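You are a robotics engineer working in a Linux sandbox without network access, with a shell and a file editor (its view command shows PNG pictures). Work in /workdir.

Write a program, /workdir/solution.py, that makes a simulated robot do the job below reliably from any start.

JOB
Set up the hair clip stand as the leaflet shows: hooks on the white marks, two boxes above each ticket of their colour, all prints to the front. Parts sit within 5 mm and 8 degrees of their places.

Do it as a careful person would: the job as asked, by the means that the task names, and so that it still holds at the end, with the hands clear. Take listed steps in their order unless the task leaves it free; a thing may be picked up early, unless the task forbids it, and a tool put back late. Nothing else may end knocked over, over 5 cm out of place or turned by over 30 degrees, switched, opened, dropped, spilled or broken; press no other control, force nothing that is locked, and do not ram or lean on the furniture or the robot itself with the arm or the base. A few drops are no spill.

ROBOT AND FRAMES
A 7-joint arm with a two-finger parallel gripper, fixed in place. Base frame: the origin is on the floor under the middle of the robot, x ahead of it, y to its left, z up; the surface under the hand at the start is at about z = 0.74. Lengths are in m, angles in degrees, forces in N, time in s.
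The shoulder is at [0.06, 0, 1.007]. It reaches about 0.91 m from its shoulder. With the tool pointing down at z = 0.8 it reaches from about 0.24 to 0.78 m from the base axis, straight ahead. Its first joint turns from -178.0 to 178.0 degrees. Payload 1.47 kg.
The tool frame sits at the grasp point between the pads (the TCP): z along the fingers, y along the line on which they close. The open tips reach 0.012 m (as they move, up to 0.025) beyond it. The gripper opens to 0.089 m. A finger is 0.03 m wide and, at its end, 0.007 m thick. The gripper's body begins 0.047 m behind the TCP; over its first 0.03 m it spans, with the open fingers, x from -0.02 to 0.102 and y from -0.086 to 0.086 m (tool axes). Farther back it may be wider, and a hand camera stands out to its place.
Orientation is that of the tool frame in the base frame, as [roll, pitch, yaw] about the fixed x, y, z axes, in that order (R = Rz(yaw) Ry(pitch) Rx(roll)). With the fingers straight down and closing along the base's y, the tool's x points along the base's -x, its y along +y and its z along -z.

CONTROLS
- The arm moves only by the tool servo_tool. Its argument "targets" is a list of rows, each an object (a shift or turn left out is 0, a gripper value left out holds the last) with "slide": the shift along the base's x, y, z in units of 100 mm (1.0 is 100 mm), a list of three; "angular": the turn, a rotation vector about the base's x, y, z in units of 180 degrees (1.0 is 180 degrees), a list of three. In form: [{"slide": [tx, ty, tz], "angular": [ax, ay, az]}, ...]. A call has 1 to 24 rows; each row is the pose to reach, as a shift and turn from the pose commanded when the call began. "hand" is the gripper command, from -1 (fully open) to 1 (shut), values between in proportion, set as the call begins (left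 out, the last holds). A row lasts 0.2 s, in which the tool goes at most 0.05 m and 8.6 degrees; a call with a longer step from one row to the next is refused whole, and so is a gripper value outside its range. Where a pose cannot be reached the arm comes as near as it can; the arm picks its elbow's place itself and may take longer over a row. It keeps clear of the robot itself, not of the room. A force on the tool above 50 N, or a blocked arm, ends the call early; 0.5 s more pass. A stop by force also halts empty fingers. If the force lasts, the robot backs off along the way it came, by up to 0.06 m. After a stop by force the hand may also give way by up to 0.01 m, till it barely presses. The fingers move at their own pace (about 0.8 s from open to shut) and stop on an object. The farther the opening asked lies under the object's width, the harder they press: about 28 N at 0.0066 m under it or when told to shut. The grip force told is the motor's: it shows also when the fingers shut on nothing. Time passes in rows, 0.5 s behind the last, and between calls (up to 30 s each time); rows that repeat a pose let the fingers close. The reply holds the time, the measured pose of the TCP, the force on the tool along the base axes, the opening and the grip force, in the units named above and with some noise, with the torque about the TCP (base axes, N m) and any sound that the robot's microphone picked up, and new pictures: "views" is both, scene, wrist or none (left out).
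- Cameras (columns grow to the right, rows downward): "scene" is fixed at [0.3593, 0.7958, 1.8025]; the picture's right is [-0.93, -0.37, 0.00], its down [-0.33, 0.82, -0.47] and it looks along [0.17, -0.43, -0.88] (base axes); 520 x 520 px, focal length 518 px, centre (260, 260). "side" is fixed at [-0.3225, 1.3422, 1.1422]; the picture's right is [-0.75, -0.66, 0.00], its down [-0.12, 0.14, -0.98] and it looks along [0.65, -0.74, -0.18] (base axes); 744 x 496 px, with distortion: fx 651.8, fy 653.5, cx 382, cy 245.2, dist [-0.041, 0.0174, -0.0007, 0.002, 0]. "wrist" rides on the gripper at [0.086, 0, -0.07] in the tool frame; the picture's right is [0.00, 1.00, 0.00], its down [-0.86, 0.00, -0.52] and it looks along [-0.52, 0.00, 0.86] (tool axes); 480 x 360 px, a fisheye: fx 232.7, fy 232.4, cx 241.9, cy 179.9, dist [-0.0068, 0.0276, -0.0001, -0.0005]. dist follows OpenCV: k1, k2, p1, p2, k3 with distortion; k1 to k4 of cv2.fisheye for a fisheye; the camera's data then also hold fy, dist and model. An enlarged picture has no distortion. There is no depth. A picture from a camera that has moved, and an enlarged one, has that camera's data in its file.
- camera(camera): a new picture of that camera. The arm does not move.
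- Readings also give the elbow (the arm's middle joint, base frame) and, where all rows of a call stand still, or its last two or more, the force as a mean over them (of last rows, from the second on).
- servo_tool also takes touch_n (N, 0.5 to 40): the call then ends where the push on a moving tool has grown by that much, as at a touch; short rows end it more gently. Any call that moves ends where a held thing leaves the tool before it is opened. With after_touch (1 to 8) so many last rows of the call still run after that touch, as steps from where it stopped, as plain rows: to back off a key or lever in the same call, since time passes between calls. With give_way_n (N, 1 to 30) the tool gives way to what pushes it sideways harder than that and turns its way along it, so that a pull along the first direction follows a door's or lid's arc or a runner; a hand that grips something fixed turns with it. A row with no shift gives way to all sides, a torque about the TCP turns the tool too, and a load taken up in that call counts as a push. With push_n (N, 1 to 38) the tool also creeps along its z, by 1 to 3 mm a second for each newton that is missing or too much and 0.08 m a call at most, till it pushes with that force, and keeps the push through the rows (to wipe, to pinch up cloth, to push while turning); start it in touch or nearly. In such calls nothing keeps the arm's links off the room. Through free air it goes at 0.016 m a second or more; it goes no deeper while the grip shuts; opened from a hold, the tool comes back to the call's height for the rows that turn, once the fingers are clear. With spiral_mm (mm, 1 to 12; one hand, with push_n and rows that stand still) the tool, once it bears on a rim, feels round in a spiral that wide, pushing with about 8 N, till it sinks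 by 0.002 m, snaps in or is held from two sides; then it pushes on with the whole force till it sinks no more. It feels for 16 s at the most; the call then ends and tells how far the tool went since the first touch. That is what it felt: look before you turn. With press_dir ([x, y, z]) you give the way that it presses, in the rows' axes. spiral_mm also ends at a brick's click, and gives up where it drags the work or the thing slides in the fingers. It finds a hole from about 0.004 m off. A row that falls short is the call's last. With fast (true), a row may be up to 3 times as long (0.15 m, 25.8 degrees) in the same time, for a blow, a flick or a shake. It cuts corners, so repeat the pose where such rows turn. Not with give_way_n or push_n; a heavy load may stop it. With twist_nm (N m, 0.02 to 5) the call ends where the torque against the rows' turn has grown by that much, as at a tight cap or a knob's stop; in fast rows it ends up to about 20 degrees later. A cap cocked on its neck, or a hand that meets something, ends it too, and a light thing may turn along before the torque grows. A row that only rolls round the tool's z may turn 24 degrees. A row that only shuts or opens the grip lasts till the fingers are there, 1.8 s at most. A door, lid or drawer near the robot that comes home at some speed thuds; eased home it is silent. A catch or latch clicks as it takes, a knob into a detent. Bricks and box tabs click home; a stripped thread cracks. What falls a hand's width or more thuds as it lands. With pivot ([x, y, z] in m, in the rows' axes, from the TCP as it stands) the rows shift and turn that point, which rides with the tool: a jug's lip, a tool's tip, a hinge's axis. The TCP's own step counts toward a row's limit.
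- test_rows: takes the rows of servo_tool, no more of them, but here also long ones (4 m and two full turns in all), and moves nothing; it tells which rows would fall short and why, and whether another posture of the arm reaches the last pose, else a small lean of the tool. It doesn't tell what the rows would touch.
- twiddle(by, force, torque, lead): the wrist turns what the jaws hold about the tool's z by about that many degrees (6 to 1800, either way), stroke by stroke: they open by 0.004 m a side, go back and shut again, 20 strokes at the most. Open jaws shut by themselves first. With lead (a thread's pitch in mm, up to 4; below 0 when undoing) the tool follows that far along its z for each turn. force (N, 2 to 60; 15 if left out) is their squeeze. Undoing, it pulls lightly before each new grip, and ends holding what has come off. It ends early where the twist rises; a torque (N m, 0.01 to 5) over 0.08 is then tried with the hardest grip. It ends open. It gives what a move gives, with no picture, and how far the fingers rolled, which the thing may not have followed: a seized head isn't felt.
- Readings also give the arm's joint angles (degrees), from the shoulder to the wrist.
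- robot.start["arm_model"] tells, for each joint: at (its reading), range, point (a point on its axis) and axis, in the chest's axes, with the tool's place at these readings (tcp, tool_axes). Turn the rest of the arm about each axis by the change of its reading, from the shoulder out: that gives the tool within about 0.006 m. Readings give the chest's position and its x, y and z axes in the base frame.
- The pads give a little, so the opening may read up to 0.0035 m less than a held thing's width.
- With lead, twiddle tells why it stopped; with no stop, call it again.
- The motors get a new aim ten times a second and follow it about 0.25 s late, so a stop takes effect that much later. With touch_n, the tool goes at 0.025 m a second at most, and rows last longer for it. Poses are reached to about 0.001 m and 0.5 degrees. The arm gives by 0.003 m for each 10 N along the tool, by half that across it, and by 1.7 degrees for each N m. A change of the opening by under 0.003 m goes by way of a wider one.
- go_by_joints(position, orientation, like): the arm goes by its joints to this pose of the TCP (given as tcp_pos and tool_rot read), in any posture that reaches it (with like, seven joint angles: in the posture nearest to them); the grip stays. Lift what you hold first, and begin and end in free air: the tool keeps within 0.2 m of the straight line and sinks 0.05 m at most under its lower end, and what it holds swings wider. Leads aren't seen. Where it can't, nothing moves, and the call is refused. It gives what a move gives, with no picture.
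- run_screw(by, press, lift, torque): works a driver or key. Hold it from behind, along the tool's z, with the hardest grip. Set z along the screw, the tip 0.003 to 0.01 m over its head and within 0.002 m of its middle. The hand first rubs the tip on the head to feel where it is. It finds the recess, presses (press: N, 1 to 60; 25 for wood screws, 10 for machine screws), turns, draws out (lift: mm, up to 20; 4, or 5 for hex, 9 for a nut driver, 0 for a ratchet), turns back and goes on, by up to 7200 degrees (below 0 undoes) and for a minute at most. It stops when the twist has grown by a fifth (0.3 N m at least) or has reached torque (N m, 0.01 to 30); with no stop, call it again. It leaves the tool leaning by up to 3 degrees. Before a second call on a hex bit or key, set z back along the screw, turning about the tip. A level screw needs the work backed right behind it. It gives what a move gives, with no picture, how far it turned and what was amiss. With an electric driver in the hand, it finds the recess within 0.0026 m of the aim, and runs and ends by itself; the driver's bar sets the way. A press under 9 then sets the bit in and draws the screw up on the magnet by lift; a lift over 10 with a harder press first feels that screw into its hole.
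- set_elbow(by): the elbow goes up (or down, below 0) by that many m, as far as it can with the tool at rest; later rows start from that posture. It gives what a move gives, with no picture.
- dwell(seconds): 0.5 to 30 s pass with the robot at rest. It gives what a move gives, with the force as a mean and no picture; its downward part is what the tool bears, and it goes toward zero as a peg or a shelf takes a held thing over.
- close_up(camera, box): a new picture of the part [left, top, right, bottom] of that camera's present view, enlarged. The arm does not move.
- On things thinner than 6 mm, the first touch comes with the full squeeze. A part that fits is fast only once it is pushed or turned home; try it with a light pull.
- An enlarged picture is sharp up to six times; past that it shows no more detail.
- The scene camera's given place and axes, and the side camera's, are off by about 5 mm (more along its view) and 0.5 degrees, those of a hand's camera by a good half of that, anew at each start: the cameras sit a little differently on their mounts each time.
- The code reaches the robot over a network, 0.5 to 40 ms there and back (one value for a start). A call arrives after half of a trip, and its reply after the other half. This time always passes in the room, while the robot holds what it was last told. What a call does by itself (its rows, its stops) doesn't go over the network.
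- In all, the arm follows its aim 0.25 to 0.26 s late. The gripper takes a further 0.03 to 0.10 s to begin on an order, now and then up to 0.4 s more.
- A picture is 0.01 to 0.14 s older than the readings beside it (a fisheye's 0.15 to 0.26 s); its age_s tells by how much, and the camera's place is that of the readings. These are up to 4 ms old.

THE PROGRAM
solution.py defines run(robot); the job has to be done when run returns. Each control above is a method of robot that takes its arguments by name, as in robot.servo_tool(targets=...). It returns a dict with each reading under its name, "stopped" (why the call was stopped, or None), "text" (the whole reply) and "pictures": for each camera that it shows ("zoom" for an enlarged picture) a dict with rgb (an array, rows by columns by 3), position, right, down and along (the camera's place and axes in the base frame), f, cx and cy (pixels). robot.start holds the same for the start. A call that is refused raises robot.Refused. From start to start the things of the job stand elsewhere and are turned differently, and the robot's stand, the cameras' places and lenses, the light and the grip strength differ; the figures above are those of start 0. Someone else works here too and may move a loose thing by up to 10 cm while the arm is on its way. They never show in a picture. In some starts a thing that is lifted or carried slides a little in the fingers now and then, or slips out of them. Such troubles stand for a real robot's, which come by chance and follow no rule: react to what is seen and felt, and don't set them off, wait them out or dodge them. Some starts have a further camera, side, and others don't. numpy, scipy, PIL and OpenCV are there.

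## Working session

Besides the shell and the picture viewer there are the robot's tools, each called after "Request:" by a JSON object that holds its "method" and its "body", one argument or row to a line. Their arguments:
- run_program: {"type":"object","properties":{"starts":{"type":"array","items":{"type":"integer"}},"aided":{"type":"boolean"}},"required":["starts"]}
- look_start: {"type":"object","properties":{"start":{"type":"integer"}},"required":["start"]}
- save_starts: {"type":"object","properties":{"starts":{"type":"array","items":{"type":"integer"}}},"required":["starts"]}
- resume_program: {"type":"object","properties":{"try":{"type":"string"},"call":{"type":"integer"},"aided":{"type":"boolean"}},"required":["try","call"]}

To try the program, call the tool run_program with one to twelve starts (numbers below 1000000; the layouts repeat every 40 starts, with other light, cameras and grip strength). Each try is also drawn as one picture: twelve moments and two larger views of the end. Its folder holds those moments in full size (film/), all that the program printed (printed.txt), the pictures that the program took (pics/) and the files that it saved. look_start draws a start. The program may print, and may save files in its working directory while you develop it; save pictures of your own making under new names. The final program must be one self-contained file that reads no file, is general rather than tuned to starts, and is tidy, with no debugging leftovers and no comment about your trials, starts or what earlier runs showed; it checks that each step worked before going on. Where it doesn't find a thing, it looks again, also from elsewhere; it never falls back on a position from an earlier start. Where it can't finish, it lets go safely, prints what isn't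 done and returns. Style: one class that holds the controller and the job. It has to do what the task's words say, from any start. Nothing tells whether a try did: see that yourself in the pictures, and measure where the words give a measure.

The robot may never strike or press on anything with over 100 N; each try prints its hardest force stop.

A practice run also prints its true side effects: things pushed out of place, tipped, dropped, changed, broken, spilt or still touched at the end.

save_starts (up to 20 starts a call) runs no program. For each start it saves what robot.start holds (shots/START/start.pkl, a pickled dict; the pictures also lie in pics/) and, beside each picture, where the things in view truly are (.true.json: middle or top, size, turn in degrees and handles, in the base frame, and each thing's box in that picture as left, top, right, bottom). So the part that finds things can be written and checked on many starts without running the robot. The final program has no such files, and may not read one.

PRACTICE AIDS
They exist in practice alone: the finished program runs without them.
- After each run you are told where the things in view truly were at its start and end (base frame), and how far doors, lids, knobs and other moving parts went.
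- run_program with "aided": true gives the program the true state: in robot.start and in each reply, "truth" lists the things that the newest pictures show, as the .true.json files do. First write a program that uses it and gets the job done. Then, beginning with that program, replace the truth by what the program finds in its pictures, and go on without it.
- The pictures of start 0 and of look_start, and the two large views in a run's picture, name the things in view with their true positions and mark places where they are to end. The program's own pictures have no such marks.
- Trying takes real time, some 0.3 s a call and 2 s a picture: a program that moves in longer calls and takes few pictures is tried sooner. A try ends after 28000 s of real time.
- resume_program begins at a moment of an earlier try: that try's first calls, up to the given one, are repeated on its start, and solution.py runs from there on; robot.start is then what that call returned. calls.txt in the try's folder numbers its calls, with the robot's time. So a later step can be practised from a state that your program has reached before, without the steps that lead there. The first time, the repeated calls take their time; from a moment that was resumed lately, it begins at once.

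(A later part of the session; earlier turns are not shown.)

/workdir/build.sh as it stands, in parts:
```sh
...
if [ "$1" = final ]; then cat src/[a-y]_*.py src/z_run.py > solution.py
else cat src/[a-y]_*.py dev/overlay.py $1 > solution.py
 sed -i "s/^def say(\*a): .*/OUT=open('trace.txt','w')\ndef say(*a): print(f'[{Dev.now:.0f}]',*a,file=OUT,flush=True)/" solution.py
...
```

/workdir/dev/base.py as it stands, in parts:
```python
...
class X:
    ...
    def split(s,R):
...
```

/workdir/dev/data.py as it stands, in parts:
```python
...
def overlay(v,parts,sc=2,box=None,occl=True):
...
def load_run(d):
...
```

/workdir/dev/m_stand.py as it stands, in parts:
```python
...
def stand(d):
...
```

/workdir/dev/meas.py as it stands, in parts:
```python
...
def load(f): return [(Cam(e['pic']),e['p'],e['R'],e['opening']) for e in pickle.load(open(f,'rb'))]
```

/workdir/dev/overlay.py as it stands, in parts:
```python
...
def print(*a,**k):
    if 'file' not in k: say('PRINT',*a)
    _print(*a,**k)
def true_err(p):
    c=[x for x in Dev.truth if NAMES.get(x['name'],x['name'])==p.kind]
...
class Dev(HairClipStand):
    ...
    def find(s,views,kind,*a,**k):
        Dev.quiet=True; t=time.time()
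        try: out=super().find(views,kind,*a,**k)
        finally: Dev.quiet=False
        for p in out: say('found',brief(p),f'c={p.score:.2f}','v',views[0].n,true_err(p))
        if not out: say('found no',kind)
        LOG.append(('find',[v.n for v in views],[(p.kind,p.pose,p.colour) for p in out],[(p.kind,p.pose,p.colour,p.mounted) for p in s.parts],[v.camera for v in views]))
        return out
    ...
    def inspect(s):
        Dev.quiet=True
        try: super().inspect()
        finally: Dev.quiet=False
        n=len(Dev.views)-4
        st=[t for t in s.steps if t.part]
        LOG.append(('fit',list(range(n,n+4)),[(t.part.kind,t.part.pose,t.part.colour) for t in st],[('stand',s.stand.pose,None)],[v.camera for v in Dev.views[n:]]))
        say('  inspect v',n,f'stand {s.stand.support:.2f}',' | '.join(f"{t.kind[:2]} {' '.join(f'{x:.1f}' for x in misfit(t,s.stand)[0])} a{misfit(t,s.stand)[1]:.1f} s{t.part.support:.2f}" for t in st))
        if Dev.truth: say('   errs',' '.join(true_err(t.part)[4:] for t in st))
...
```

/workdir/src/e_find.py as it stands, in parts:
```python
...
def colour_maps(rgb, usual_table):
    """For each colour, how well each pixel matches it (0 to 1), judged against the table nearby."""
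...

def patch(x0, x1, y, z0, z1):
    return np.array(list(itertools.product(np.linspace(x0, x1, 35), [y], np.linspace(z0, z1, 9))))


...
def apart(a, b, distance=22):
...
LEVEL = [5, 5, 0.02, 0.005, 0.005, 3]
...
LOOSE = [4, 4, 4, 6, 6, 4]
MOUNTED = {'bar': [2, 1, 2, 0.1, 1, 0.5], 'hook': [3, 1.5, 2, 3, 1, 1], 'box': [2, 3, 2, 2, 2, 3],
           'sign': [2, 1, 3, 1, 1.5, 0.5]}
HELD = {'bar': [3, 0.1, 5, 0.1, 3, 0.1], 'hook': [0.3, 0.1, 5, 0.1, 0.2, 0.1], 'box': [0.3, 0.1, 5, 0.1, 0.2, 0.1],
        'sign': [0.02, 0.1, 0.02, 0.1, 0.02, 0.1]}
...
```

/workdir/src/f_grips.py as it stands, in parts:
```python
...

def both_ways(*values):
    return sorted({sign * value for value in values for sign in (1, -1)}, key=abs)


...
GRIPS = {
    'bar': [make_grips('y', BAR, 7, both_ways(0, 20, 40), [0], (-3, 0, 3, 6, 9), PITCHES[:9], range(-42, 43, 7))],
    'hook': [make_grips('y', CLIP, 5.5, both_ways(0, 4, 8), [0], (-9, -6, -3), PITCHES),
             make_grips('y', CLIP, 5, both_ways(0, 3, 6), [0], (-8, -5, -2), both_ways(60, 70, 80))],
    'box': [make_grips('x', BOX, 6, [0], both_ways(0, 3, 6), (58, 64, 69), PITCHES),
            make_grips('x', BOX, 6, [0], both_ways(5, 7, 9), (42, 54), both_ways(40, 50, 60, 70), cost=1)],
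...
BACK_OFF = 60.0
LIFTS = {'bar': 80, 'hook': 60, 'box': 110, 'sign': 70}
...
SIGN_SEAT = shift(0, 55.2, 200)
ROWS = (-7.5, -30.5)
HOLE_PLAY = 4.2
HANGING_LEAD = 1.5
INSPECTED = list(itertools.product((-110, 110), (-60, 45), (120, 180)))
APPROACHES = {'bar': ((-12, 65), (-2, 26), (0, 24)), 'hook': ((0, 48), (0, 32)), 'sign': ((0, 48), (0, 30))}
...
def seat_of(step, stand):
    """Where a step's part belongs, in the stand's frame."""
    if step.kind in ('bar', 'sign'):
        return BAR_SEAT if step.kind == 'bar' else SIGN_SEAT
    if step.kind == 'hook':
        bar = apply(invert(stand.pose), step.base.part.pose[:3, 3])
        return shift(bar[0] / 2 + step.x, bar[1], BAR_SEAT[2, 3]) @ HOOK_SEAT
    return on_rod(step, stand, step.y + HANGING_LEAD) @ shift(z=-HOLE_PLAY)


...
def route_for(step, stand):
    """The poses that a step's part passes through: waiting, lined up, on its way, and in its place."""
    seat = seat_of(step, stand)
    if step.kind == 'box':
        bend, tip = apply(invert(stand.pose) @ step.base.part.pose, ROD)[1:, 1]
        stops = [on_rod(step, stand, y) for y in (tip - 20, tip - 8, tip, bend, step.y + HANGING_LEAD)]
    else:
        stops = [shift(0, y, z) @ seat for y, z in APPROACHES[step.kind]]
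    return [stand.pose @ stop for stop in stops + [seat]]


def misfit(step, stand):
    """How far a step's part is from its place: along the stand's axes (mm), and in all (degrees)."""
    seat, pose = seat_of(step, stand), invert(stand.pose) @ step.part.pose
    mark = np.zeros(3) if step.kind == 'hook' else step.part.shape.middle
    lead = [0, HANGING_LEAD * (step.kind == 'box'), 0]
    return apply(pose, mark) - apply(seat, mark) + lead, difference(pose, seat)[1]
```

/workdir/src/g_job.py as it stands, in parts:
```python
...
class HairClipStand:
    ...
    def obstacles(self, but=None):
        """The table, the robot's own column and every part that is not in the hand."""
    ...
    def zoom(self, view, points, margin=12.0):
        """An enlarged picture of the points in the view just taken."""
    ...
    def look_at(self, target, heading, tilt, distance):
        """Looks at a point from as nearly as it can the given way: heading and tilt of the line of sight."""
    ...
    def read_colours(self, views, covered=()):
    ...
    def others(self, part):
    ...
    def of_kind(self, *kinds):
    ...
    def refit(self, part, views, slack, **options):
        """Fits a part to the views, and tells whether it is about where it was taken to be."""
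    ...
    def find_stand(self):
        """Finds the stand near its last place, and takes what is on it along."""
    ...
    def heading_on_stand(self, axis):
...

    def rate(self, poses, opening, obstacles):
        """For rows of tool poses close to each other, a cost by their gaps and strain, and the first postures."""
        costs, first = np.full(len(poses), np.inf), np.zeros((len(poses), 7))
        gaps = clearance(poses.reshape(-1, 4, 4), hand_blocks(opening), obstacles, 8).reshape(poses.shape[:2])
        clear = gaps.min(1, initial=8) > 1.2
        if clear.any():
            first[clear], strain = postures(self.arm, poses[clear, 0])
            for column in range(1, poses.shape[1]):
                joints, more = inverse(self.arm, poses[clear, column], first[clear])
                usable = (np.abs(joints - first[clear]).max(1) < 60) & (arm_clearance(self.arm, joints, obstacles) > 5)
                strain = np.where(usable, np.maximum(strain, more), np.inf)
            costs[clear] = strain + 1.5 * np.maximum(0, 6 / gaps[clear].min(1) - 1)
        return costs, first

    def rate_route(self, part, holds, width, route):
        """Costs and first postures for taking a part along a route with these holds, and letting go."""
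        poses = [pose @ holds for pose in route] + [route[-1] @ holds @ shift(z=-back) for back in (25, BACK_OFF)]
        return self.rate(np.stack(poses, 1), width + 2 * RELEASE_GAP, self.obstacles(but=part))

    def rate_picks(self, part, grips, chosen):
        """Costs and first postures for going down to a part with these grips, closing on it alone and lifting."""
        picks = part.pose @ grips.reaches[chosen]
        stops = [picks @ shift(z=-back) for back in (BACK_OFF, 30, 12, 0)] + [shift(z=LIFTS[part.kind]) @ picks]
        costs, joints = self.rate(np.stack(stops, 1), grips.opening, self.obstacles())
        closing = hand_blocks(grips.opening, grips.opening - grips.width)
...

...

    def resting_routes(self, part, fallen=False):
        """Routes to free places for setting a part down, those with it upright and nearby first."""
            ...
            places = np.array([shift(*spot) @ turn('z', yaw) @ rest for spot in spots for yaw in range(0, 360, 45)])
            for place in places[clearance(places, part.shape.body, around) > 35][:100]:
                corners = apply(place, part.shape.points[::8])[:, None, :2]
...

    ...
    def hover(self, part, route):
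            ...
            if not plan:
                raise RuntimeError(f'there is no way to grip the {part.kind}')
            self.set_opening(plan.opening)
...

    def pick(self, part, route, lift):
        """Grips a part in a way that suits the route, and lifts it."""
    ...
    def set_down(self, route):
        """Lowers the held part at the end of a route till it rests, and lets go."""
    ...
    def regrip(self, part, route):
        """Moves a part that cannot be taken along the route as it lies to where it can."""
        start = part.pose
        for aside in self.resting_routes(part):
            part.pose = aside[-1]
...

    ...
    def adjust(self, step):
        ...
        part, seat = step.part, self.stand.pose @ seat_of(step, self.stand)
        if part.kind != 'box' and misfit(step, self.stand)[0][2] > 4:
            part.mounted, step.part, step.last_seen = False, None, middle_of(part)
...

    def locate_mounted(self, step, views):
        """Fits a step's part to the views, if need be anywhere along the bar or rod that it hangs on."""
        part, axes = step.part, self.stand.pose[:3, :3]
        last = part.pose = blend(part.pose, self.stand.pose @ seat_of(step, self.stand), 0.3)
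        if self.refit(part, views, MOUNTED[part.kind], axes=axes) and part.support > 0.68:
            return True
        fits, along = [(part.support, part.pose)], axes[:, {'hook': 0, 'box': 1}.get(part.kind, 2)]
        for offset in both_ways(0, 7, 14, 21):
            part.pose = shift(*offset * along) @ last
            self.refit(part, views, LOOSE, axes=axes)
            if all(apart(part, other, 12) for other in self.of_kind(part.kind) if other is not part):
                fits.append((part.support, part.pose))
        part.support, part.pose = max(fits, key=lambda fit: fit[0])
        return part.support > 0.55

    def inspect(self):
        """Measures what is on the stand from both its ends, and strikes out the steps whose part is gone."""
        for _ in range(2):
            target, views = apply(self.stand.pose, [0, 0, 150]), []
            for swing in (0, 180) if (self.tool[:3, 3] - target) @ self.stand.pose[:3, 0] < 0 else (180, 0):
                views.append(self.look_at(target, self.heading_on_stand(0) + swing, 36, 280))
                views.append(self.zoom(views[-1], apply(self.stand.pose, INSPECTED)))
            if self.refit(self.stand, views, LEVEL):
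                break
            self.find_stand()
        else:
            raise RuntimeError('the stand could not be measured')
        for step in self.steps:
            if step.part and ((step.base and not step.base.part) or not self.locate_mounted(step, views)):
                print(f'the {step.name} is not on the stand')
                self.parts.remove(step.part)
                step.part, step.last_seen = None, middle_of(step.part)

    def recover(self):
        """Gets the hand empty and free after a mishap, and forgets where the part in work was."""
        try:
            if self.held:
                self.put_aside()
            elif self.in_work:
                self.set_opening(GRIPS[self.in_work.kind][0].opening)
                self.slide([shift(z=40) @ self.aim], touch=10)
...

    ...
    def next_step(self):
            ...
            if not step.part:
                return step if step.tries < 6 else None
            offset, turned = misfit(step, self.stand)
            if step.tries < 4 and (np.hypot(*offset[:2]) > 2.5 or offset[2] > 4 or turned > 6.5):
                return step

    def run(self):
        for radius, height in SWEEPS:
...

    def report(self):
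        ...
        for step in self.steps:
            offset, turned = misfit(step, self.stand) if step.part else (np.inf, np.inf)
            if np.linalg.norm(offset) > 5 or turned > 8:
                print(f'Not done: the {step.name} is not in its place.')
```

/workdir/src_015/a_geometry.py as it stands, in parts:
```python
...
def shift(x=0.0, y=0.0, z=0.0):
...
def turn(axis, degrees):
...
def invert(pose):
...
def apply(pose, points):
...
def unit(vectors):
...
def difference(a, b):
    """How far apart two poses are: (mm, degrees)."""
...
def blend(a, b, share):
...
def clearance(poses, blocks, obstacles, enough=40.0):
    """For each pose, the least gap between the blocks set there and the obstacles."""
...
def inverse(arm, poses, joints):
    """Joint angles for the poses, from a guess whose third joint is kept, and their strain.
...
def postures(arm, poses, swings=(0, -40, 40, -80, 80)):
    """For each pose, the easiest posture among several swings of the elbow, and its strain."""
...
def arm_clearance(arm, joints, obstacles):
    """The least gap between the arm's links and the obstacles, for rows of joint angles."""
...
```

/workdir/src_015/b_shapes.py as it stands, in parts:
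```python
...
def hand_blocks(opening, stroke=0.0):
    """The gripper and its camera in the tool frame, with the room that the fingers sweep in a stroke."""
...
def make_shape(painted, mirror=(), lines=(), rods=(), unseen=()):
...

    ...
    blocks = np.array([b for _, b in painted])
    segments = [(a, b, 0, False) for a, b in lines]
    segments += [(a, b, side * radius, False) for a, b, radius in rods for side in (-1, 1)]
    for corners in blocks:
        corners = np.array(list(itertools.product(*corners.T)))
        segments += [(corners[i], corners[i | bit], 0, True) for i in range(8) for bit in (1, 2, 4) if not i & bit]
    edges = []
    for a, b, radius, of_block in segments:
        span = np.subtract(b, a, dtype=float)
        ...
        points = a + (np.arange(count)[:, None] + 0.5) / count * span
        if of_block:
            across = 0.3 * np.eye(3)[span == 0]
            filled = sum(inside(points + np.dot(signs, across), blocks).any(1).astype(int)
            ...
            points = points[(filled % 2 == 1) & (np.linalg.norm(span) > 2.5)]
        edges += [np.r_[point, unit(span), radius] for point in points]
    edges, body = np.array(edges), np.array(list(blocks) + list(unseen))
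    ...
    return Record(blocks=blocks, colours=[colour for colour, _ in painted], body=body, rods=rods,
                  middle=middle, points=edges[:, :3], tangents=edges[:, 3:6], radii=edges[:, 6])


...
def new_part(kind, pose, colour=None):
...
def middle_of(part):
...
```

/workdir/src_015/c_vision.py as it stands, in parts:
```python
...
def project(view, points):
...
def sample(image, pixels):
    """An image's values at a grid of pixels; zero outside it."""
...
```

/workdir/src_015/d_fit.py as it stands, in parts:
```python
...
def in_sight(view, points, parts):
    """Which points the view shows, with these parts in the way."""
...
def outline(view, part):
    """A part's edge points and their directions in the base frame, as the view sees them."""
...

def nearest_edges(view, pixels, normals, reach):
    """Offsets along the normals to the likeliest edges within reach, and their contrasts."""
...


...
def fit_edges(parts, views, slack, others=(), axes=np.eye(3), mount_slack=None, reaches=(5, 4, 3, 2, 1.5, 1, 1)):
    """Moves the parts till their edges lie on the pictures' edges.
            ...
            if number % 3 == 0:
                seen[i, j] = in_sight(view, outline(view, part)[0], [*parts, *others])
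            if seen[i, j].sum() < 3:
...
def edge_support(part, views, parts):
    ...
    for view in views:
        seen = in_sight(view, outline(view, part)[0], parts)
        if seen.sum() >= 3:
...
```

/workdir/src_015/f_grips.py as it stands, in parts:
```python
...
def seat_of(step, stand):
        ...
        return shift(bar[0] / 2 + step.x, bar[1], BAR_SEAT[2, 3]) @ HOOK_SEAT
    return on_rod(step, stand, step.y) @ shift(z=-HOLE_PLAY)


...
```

View /workdir/v/a.png

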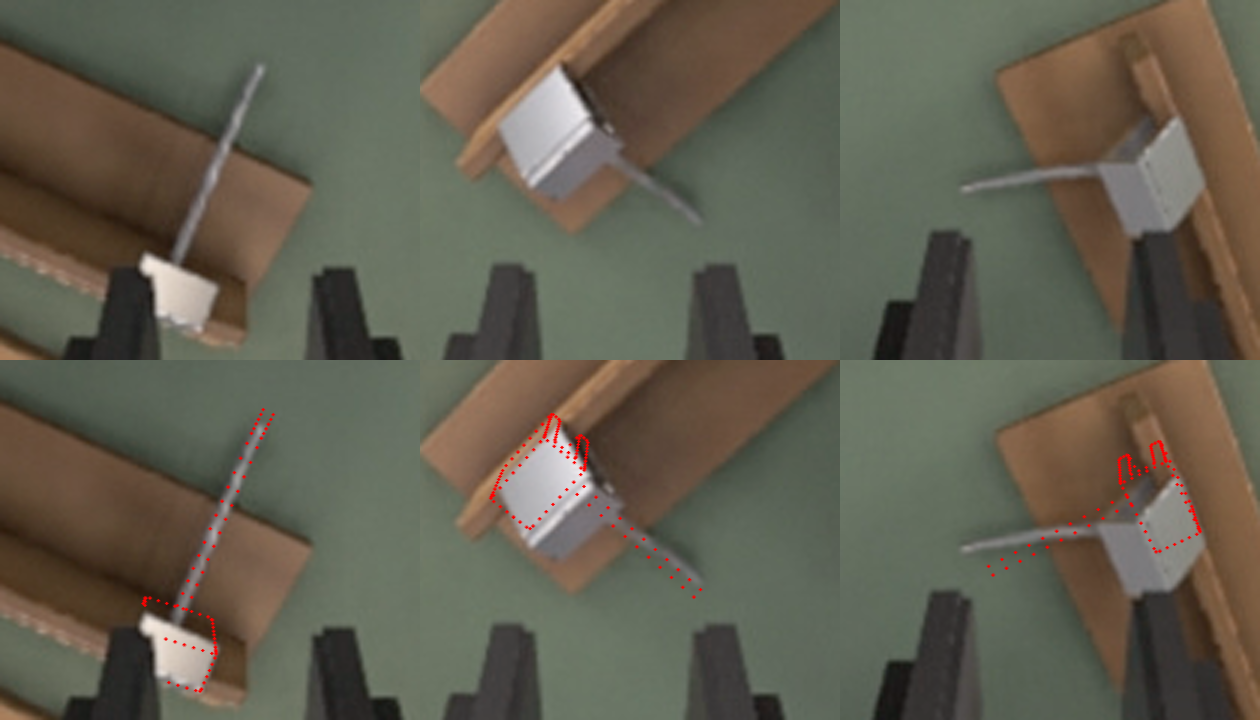

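```bash
cd /workdir; python3 - <<'E'
def sub(f,a,b):
    s=open(f).read(); assert s.count(a)==1,(f,a,s.count(a)); open(f,'w').write(s.replace(a,b))
f='src/b_shapes.py'
sub(f,'''    segments = [(a, b, 0, False) for a, b in lines]
    segments += [(a, b, side * radius, False) for a, b, radius in rods for side in (-1, 1)]
''','''    segments = [(a, b, 0, 'line') for a, b in lines]
    segments += [(a, b, side * radius, 'rod') for a, b, radius in rods for side in (-1, 1)]
''')
sub(f,"0, True) for i in range(8)","0, 'block') for i in range(8)")
sub(f,"for a, b, radius, of_block in segments:","for a, b, radius, sort in segments:")
sub(f,"        if of_block:\n","        if sort == 'block':\n")
sub(f,"edges += [np.r_[point, unit(span), radius] for point in points]","edges += [np.r_[point, unit(span), radius, sort == 'line' and a[1] == b[1]] for point in points]")
sub(f,"radii=edges[:, 6])","radii=edges[:, 6],\n                  on_face=edges[:, 7] > 0)")
f='src/d_fit.py'
sub(f,'''def nearest_edges(''','''def edges_in_sight(view, part, parts):
    """Which of a part's edge points the view shows; lines on its front or back do not show at a graze."""
    points = outline(view, part)[0]
    grazed = np.abs(unit(points - view.camera[:3, 3]) @ part.pose[:3, 1]) < 0.25
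    return in_sight(view, points, parts) & ~(grazed & part.shape.on_face)


def nearest_edges(''')
sub(f,"seen[i, j] = in_sight(view, outline(view, part)[0], [*parts, *others])","seen[i, j] = edges_in_sight(view, part, [*parts, *others])")
sub(f,"seen = in_sight(view, outline(view, part)[0], parts)","seen = edges_in_sight(view, part, parts)")
f='src/e_find.py'
sub(f,'''def patch(''','''def colour_support(views, part, parts):
    """The share of a box's visible top and sides that has the box's colour."""
    rim = [(x, y, z) for y in (-5, 5) for x, z in
           [(x, 72.3) for x in range(-24, 25, 6)] + [(x, z) for x in (-28.3, 28.3) for z in range(6, 70, 10)]]
    points, shares = apply(part.pose, rim), []
    for view in views:
        seen = in_sight(view, points, parts)
        if seen.any():
            shares += list(sample(view.colours[part.colour], project(view, points[seen])[None])[0])
    return np.mean(shares) if shares else 0.0


def patch(''')
E
cat > dev/x_insp.py <<'E'
exec(open('/workdir/dev/env.py').read())
import sys
for run in sys.argv[1:]:
    L=load_run(run); n=0
    for e in L['log']:
        if e[0]=='fit' and len(e[1])==4 and len(e)==5 and any(p[0]=='box' for p in e[2]):
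            n+=1
            if n%3: continue
            vs=[]
            for i,c in zip(e[1],e[4]):
                v=L['views'][i]; v.camera=c; v.colours=colour_maps(v.rgb,L['table_rgb']); vs.append(v)
            parts=[new_part(*p) for p in e[2]+e[3]]; S=parts[-1].pose; out=[]
            for p in parts:
                if p.kind!='box': continue
                p0=p.pose; r=[]
                for dy in (0,-7,7):
                    p.pose=shift(*S[:3,1]*dy)@p0
                    fit_edges([p],vs,MOUNTED['box'],[o for o in parts if o is not p],axes=S[:3,:3],reaches=(3,2,1.5,1,1))
                    r.append(f"{apply(invert(S),middle_of(p))[1]:.0f}:{100*p.support:.0f}/{100*colour_support(vs[::2],p,parts):.0f}")
                p.pose=p0; out.append(p.colour[:2]+' '+' '.join(r))
            print(run[-2:],e[1][0],' | '.join(out))
E
python3 dev/x_insp.py 017_start24 017_start2 015_start10
```

```text
24 78 pu -5:83/94 -12:36/49 4:41/47 | pi -5:85/83 -13:44/41 3:40/40
24 100 pu -6:81/93 -14:38/43 2:40/47 | pi -5:76/82 -12:45/40 3:41/40 | or -7:80/54 -15:50/32 2:49/31
24 122 pu -6:89/89 -13:57/46 1:41/45 | pi -5:85/81 -13:42/40 3:41/40 | or -7:82/52 -15:58/40 2:43/31 | pu -29:69/94 -35:40/63 -22:50/47
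24 148 pu -6:85/88 -14:58/46 1:41/46 | pi -5:78/76 -13:54/39 3:41/40 | or -7:83/39 -15:47/22 1:43/25 | pu -29:64/92 -36:40/65 -22:47/45 | pi -31:58/74 -40:40/34 -21:50/37 | or -28:72/50 -36:49/40 -23:46/30
24 166 pu -5:86/89 -12:52/44 2:43/48 | pi -5:89/80 -12:53/42 3:44/40 | or -7:86/52 -14:53/33 2:44/32 | pu -27:62/88 -34:42/66 -20:48/43 | pi -21:54/39 -30:69/75 -14:48/18 | or -28:79/65 -35:47/53 -23:51/29
24 184 pu -7:86/92 -15:56/55 2:45/47 | pi -6:79/82 -14:55/38 1:43/41 | or -7:83/51 -15:55/33 0:46/30 | pu -27:64/94 -34:39/58 -22:48/47 | pi -30:64/72 -39:38/33 -23:51/39 | or -28:75/46 -36:48/38 -23:47/32
24 207 pu -7:80/92 -15:56/79 2:44/46 | pi -7:77/80 -14:56/55 1:42/41 | or -7:84/45 -14:63/33 2:31/20 | pu -23:51/47 -31:53/93 -14:62/44 | pi -30:56/65 -38:40/38 -23:62/41 | or -28:82/63 -36:55/45 -22:59/39
24 219 pu -7:89/90 -14:65/44 2:50/45 | pi -7:90/82 -14:59/47 3:33/38 | or -7:90/48 -14:59/29 2:34/26 | pu -30:70/89 -36:45/65 -23:51/46 | pi -30:62/74 -38:39/40 -24:65/38 | or -28:76/57 -36:53/49 -23:63/35
t2 133 pu -6:86/87 -13:43/43 0:42/64
t2 166 pu -6:87/87 -14:42/43 1:47/66 | pi -5:86/80 -14:43/39 3:50/41
t2 215 pu -6:85/81 -14:40/36 1:47/65 | pi -5:82/78 -13:42/39 3:51/39 | or -7:88/32 -15:39/24 -1:45/22
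t2 290 pu -6:89/83 -14:44/37 0:45/60 | pi 21:70/57 11:59/25 29:68/69 | or -7:88/30 -15:39/27 -0:43/26
t2 346 pu -6:88/80 -13:43/39 1:49/68 | pi -5:86/82 -12:48/40 3:54/42 | or -7:90/29 -15:43/23 -0:45/22
10 84 pu -8:79/87 -16:40/41 -1:40/45 | pi -9:88/85 -16:49/39 -1:40/38
10 102 pu -8:86/86 -16:42/43 -1:41/45 | pi -9:93/83 -16:49/39 -1:37/37
10 131 pu -8:82/84 -16:59/43 0:42/41 | pi -9:84/84 -16:43/39 -2:40/39 | or -7:92/36 -14:47/22 0:51/19 | pu -31:75/89 -37:39/61 -24:47/45
10 174 pi -9:75/72 -18:54/72 -3:49/41 | or -9:76/50 -18:44/37 -3:45/29 | pu -25:76/94 -31:37/58 -19:51/48 | pi -30:68/89 -36:43/55 -23:54/66
```

```bash
cd /workdir; python3 - <<'E'
def sub(f,a,b):
    s=open(f).read(); assert s.count(a)==1,(f,a,s.count(a)); open(f,'w').write(s.replace(a,b))
def rep(f,a,b,new):
    s=open(f).read(); i=s.index(a); j=s.index(b,i) if b else len(s); open(f,'w').write(s[:i]+new+s[j:])
f='src/e_find.py'
sub(f,'''            shares += list(sample(view.colours[part.colour], project(view, points[seen])[None])[0])''',
'''            coloured = sum(view.colours[colour] for colour in (part.colour, 'brown', 'red'))
            shares += list(sample(coloured, project(view, points[seen])[None])[0])''')
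sub(f,'''    """The share of a box's visible top and sides that has the box's colour."""''','''    """The share of a box's visible top and sides that has its colour, or that colour's shades."""''')
rep(f,"MOUNTED = {","HELD = {","""MOUNTED = {'bar': [2, 0.02, 0.3, 0.02, 0.2, 0.02], 'hook': [3, 1, 1.5, 3, 0.5, 0.5], 'box': [1.5, 3, 1.5, 1.5, 1.5, 3],
           'sign': [2, 0.5, 0.3, 1, 0.2, 0.2]}
""")
f='src/f_grips.py'
sub(f,"ROWS = (-7.5, -30.5)\nHOLE_PLAY = 4.2\nHANGING_LEAD = 1.5\n","ROWS = (-7.2, -30.2)\nHOLE_PLAY = 4.2\n")
sub(f,"step.y + HANGING_LEAD) @","step.y) @")
sub(f,"(tip - 20, tip - 8, tip, bend, step.y + HANGING_LEAD)","(tip - 38, tip - 8, tip, bend, step.y)")
rep(f,"def misfit(",None,'''def likely_poses(step, stand):
    """Where a mounted part may be found: a long one may be in at one end only, a hanging one may have slid."""
    seat = stand.pose @ seat_of(step, stand)
    if step.kind in ('bar', 'sign'):
        return [seat] + [seat @ shift(z=9.5) @ turn('y', tilt) for tilt in both_ways(4)]
    along = stand.pose[:3, 0 if step.kind == 'hook' else 1]
    return [shift(*offset * along) @ blend(step.part.pose, seat, 0.25) for offset in both_ways(0, 6, 12, 18, 24)]


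def misfit(step, stand):
    """How far a step's part is from its place: along what carries it and upward (mm), and turned (degrees)."""
    seat, pose = seat_of(step, stand), invert(stand.pose) @ step.part.pose
    mark = np.zeros(3) if step.kind == 'hook' else step.part.shape.middle
    offset = apply(pose, mark) - apply(seat, mark)
    return offset[1 if step.kind == 'box' else 0], offset[2], difference(pose, seat)[1]


''')
f='src/g_job.py'
rep(f,"    def rate_picks(","    def resting_routes(",'''    def pick_options(self, part):
        """Batches of the grips with which the hand can go down to a part, close on it alone and lift it."""
        batches = []
        for grips in GRIPS[part.kind]:
            picks = part.pose @ grips.reaches
            wrists = np.linalg.norm(picks[:, :3, 3] - 150 * picks[:, :3, 2] - self.arm.shoulder, axis=1)
            order = np.argsort(grips.costs)
            order = order[(picks[order, 2, 2] < -0.5) & (wrists[order] < 745)]
            batches += [(grips.costs[order[i]], grips, order[i:i + 120]) for i in range(0, len(order), 120)]
        for least, grips, batch in sorted(batches, key=lambda batch: batch[0]):
            picks = part.pose @ grips.reaches[batch]
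            stops = [picks @ shift(z=-back) for back in (BACK_OFF, 30, 12, 0)] + [shift(z=LIFTS[part.kind]) @ picks]
            costs, joints = self.rate(np.stack(stops, 1), grips.opening, self.obstacles())
            closing = hand_blocks(grips.opening, grips.opening - grips.width)
            costs += grips.costs[batch] + gap_costs(clearance(picks, closing, self.obstacles(but=part), 8))
            usable = np.isfinite(costs)
            if usable.any():
                yield Record(least=least, grips=grips, chosen=batch[usable], costs=costs[usable], joints=joints[usable])

    def plan(self, part, route, options=None):
        """The best grip with which the part can be both picked up and taken along the route."""
        best = None
        for batch in self.pick_options(part) if options is None else options:
            if best and best.cost < batch.least:
                break
            grips = batch.grips
            costs = batch.costs + self.rate_route(part, grips.holds[batch.chosen], grips.width, route)[0]
            i = costs.argmin()
            if costs[i] < (best.cost if best else np.inf):
                best = Record(cost=costs[i], width=grips.width, opening=grips.opening, joints=batch.joints[i],
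                              hold=grips.holds[batch.chosen[i]], reach=grips.reaches[batch.chosen[i]])
        return best

''')
rep(f,"    def rate(","    def rate_route(",'''    def rate(self, poses, opening, obstacles):
        """For rows of tool poses close to each other, a cost by their gaps and strain, and the first postures."""
        gaps = clearance(poses.reshape(-1, 4, 4), hand_blocks(opening), obstacles, 8).reshape(poses.shape[:2])
        costs, first = gap_costs(gaps.min(1)), np.zeros((len(poses), 7))
        clear = np.isfinite(costs)
        if clear.any():
            first[clear], strain = postures(self.arm, poses[clear, 0])
            for column in range(1, poses.shape[1]):
                joints, more = inverse(self.arm, poses[clear, column], first[clear])
                usable = (np.abs(joints - first[clear]).max(1) < 60) & (arm_clearance(self.arm, joints, obstacles) > 5)
                strain = np.where(usable, np.maximum(strain, more), np.inf)
            costs[clear] += strain
        return costs, first

''')
sub('src/f_grips.py','def both_ways(','''def gap_costs(gaps):
    """What it costs to pass things by so few mm."""
    return np.where(gaps > 1.2, 1.5 * np.maximum(0, 6 / np.maximum(gaps, 1) - 1), np.inf)


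def both_ways(''')
sub(f,"> 35][:100]","> 35][:64]")
rep(f,"        start = part.pose\n        for aside","        raise RuntimeError(f'there is no way to grip",'''        start, options = part.pose, list(self.pick_options(part))
        for aside in self.resting_routes(part) if options else []:
            if self.plan(part, aside, options):
                part.pose = aside[-1]
                helps, part.pose = self.plan(part, route), start
                if helps:
                    self.pick(part, aside, LIFTS[part.kind])
                    return self.set_down(aside)
''')
sub(f,"misfit(step, self.stand)[0][2] > 4","misfit(step, self.stand)[1] > 4")
rep(f,"    def locate_mounted(","    def recover(",'''    def locate_mounted(self, step, views):
        """Fits a step's part to the views, and tells whether it is on the stand."""
        part, fits = step.part, []
        for number, part.pose in enumerate(likely_poses(step, self.stand)):
            fit_edges([part], views, MOUNTED[part.kind], self.others(part), self.stand.pose[:3, :3],
                      reaches=(4, 3, 2, 1.5, 1, 1))
            if number == 0 and part.support > 0.75:
                return True
            colour = colour_support(views[::2], part, self.parts) - 0.6 if part.kind == 'box' else 0
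            if all(apart(part, other, 12) for other in self.of_kind(part.kind) if other is not part):
                fits.append((part.support + colour - 0.01 * number, part.pose))
        merit, part.pose = max(fits, key=lambda fit: fit[0], default=(0, part.pose))
        return merit > 0.55

    def inspect(self):
        """Measures what is on the stand, and strikes out the steps whose part is gone.

        Hooks and boxes show best from the stand's ends, the bar and the sign from its front.
        """
        hooked = any(step.part for step in self.steps if step.kind == 'hook')
        steps = [step for step in self.steps if step.part and not (step.kind == 'bar' and hooked)]
        for _ in range(2):
            target, views = apply(self.stand.pose, [0, np.mean(ROWS), 150]), []
            swings = [0, 90, 180] if any(step.kind in ('bar', 'sign') for step in steps) else [0, 180]
            for swing in swings[::1 if (self.tool[:3, 3] - target) @ self.stand.pose[:3, 0] < 0 else -1]:
                views.append(self.look_at(target, self.heading_on_stand(0) + swing, 36, 280))
                views.append(self.zoom(views[-1], apply(self.stand.pose, INSPECTED)))
            if self.refit(self.stand, views, LEVEL):
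                break
            self.find_stand()
        else:
            raise RuntimeError('the stand could not be measured')
        self.read_colours(views[::2])
        for step in steps:
            if (step.base and not step.base.part) or not self.locate_mounted(step, views):
                print(f'the {step.name} is not on the stand')
                self.parts.remove(step.part)
                step.part, step.last_seen = None, middle_of(step.part)

''')
rep(f,"            offset, turned = misfit(step, self.stand)\n            if step.tries < 4","    def run(",'''            along, up, turned = misfit(step, self.stand)
            loaded = any(other.part for other in self.steps if other.base is step)
            askew = turned > 6.5 if step.kind == 'box' else up > 4
            slid = step.kind in ('hook', 'box') and abs(along) > (3.5 if loaded else 2.2)
            if step.tries < 4 and (askew or slid):
                return step

''')
sub(f,'''            offset, turned = misfit(step, self.stand) if step.part else (np.inf, np.inf)
            if np.linalg.norm(offset) > 5 or turned > 8:''','''            along, up, turned = misfit(step, self.stand) if step.part else [np.inf] * 3
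            if np.hypot(along, up) > 5 or turned > 8:''')
sub(f,"step.tries < 6 else","step.tries < 4 else")
f='dev/overlay.py'
sub(f,"        Dev.quiet=True\n        try: super().inspect()","        Dev.quiet=True; n=len(Dev.views)\n        try: super().inspect()")
sub(f,"        n=len(Dev.views)-4\n","")
sub(f,"list(range(n,n+4))","list(range(n,len(Dev.views)))")
sub(f,'''{' '.join(f'{x:.1f}' for x in misfit(t,s.stand)[0])} a{misfit(t,s.stand)[1]:.1f} s{t.part.support:.2f}''','''{' '.join(f'{x:.1f}' for x in misfit(t,s.stand))} s{100*t.part.support:.0f}''')
sub(f,"    _print(*a,**k)\n","    if not str(a[0]).startswith('Not done'): _print(*a,**k)\n")
E
cat > dev/judge.py <<'E'
"""python3 dev/judge.py RUN : the end state against the places, from the newest truth in each log."""
import sys,glob,pickle,numpy as np
exec(open('/workdir/dev/env.py').read())
for d in sorted(glob.glob(f'/workdir/runs/{sys.argv[1]}_start*'),key=lambda d:int(d.split('start')[1])):
    try: L=pickle.load(open(d+'/log.pkl','rb'))
    except Exception: print(d,'no log'); continue
    t=open(d+'/trace.txt').read().split('\n')
    ins=[l for l in t if 'inspect v' in l]
    print(d.split('/')[-1],'adj',sum('ADJUST' in l for l in t),'regrip',sum('REGRIP' in l for l in t),'|',' '.join(x.split()[0][0]+x.split()[1] for x in ins[-1].split('stand')[1][5:].split('|')) if ins and '|' in ins[-1] else '', t[-2].split('real')[-1])
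E
./build.sh
```

```text
load 0.6
```

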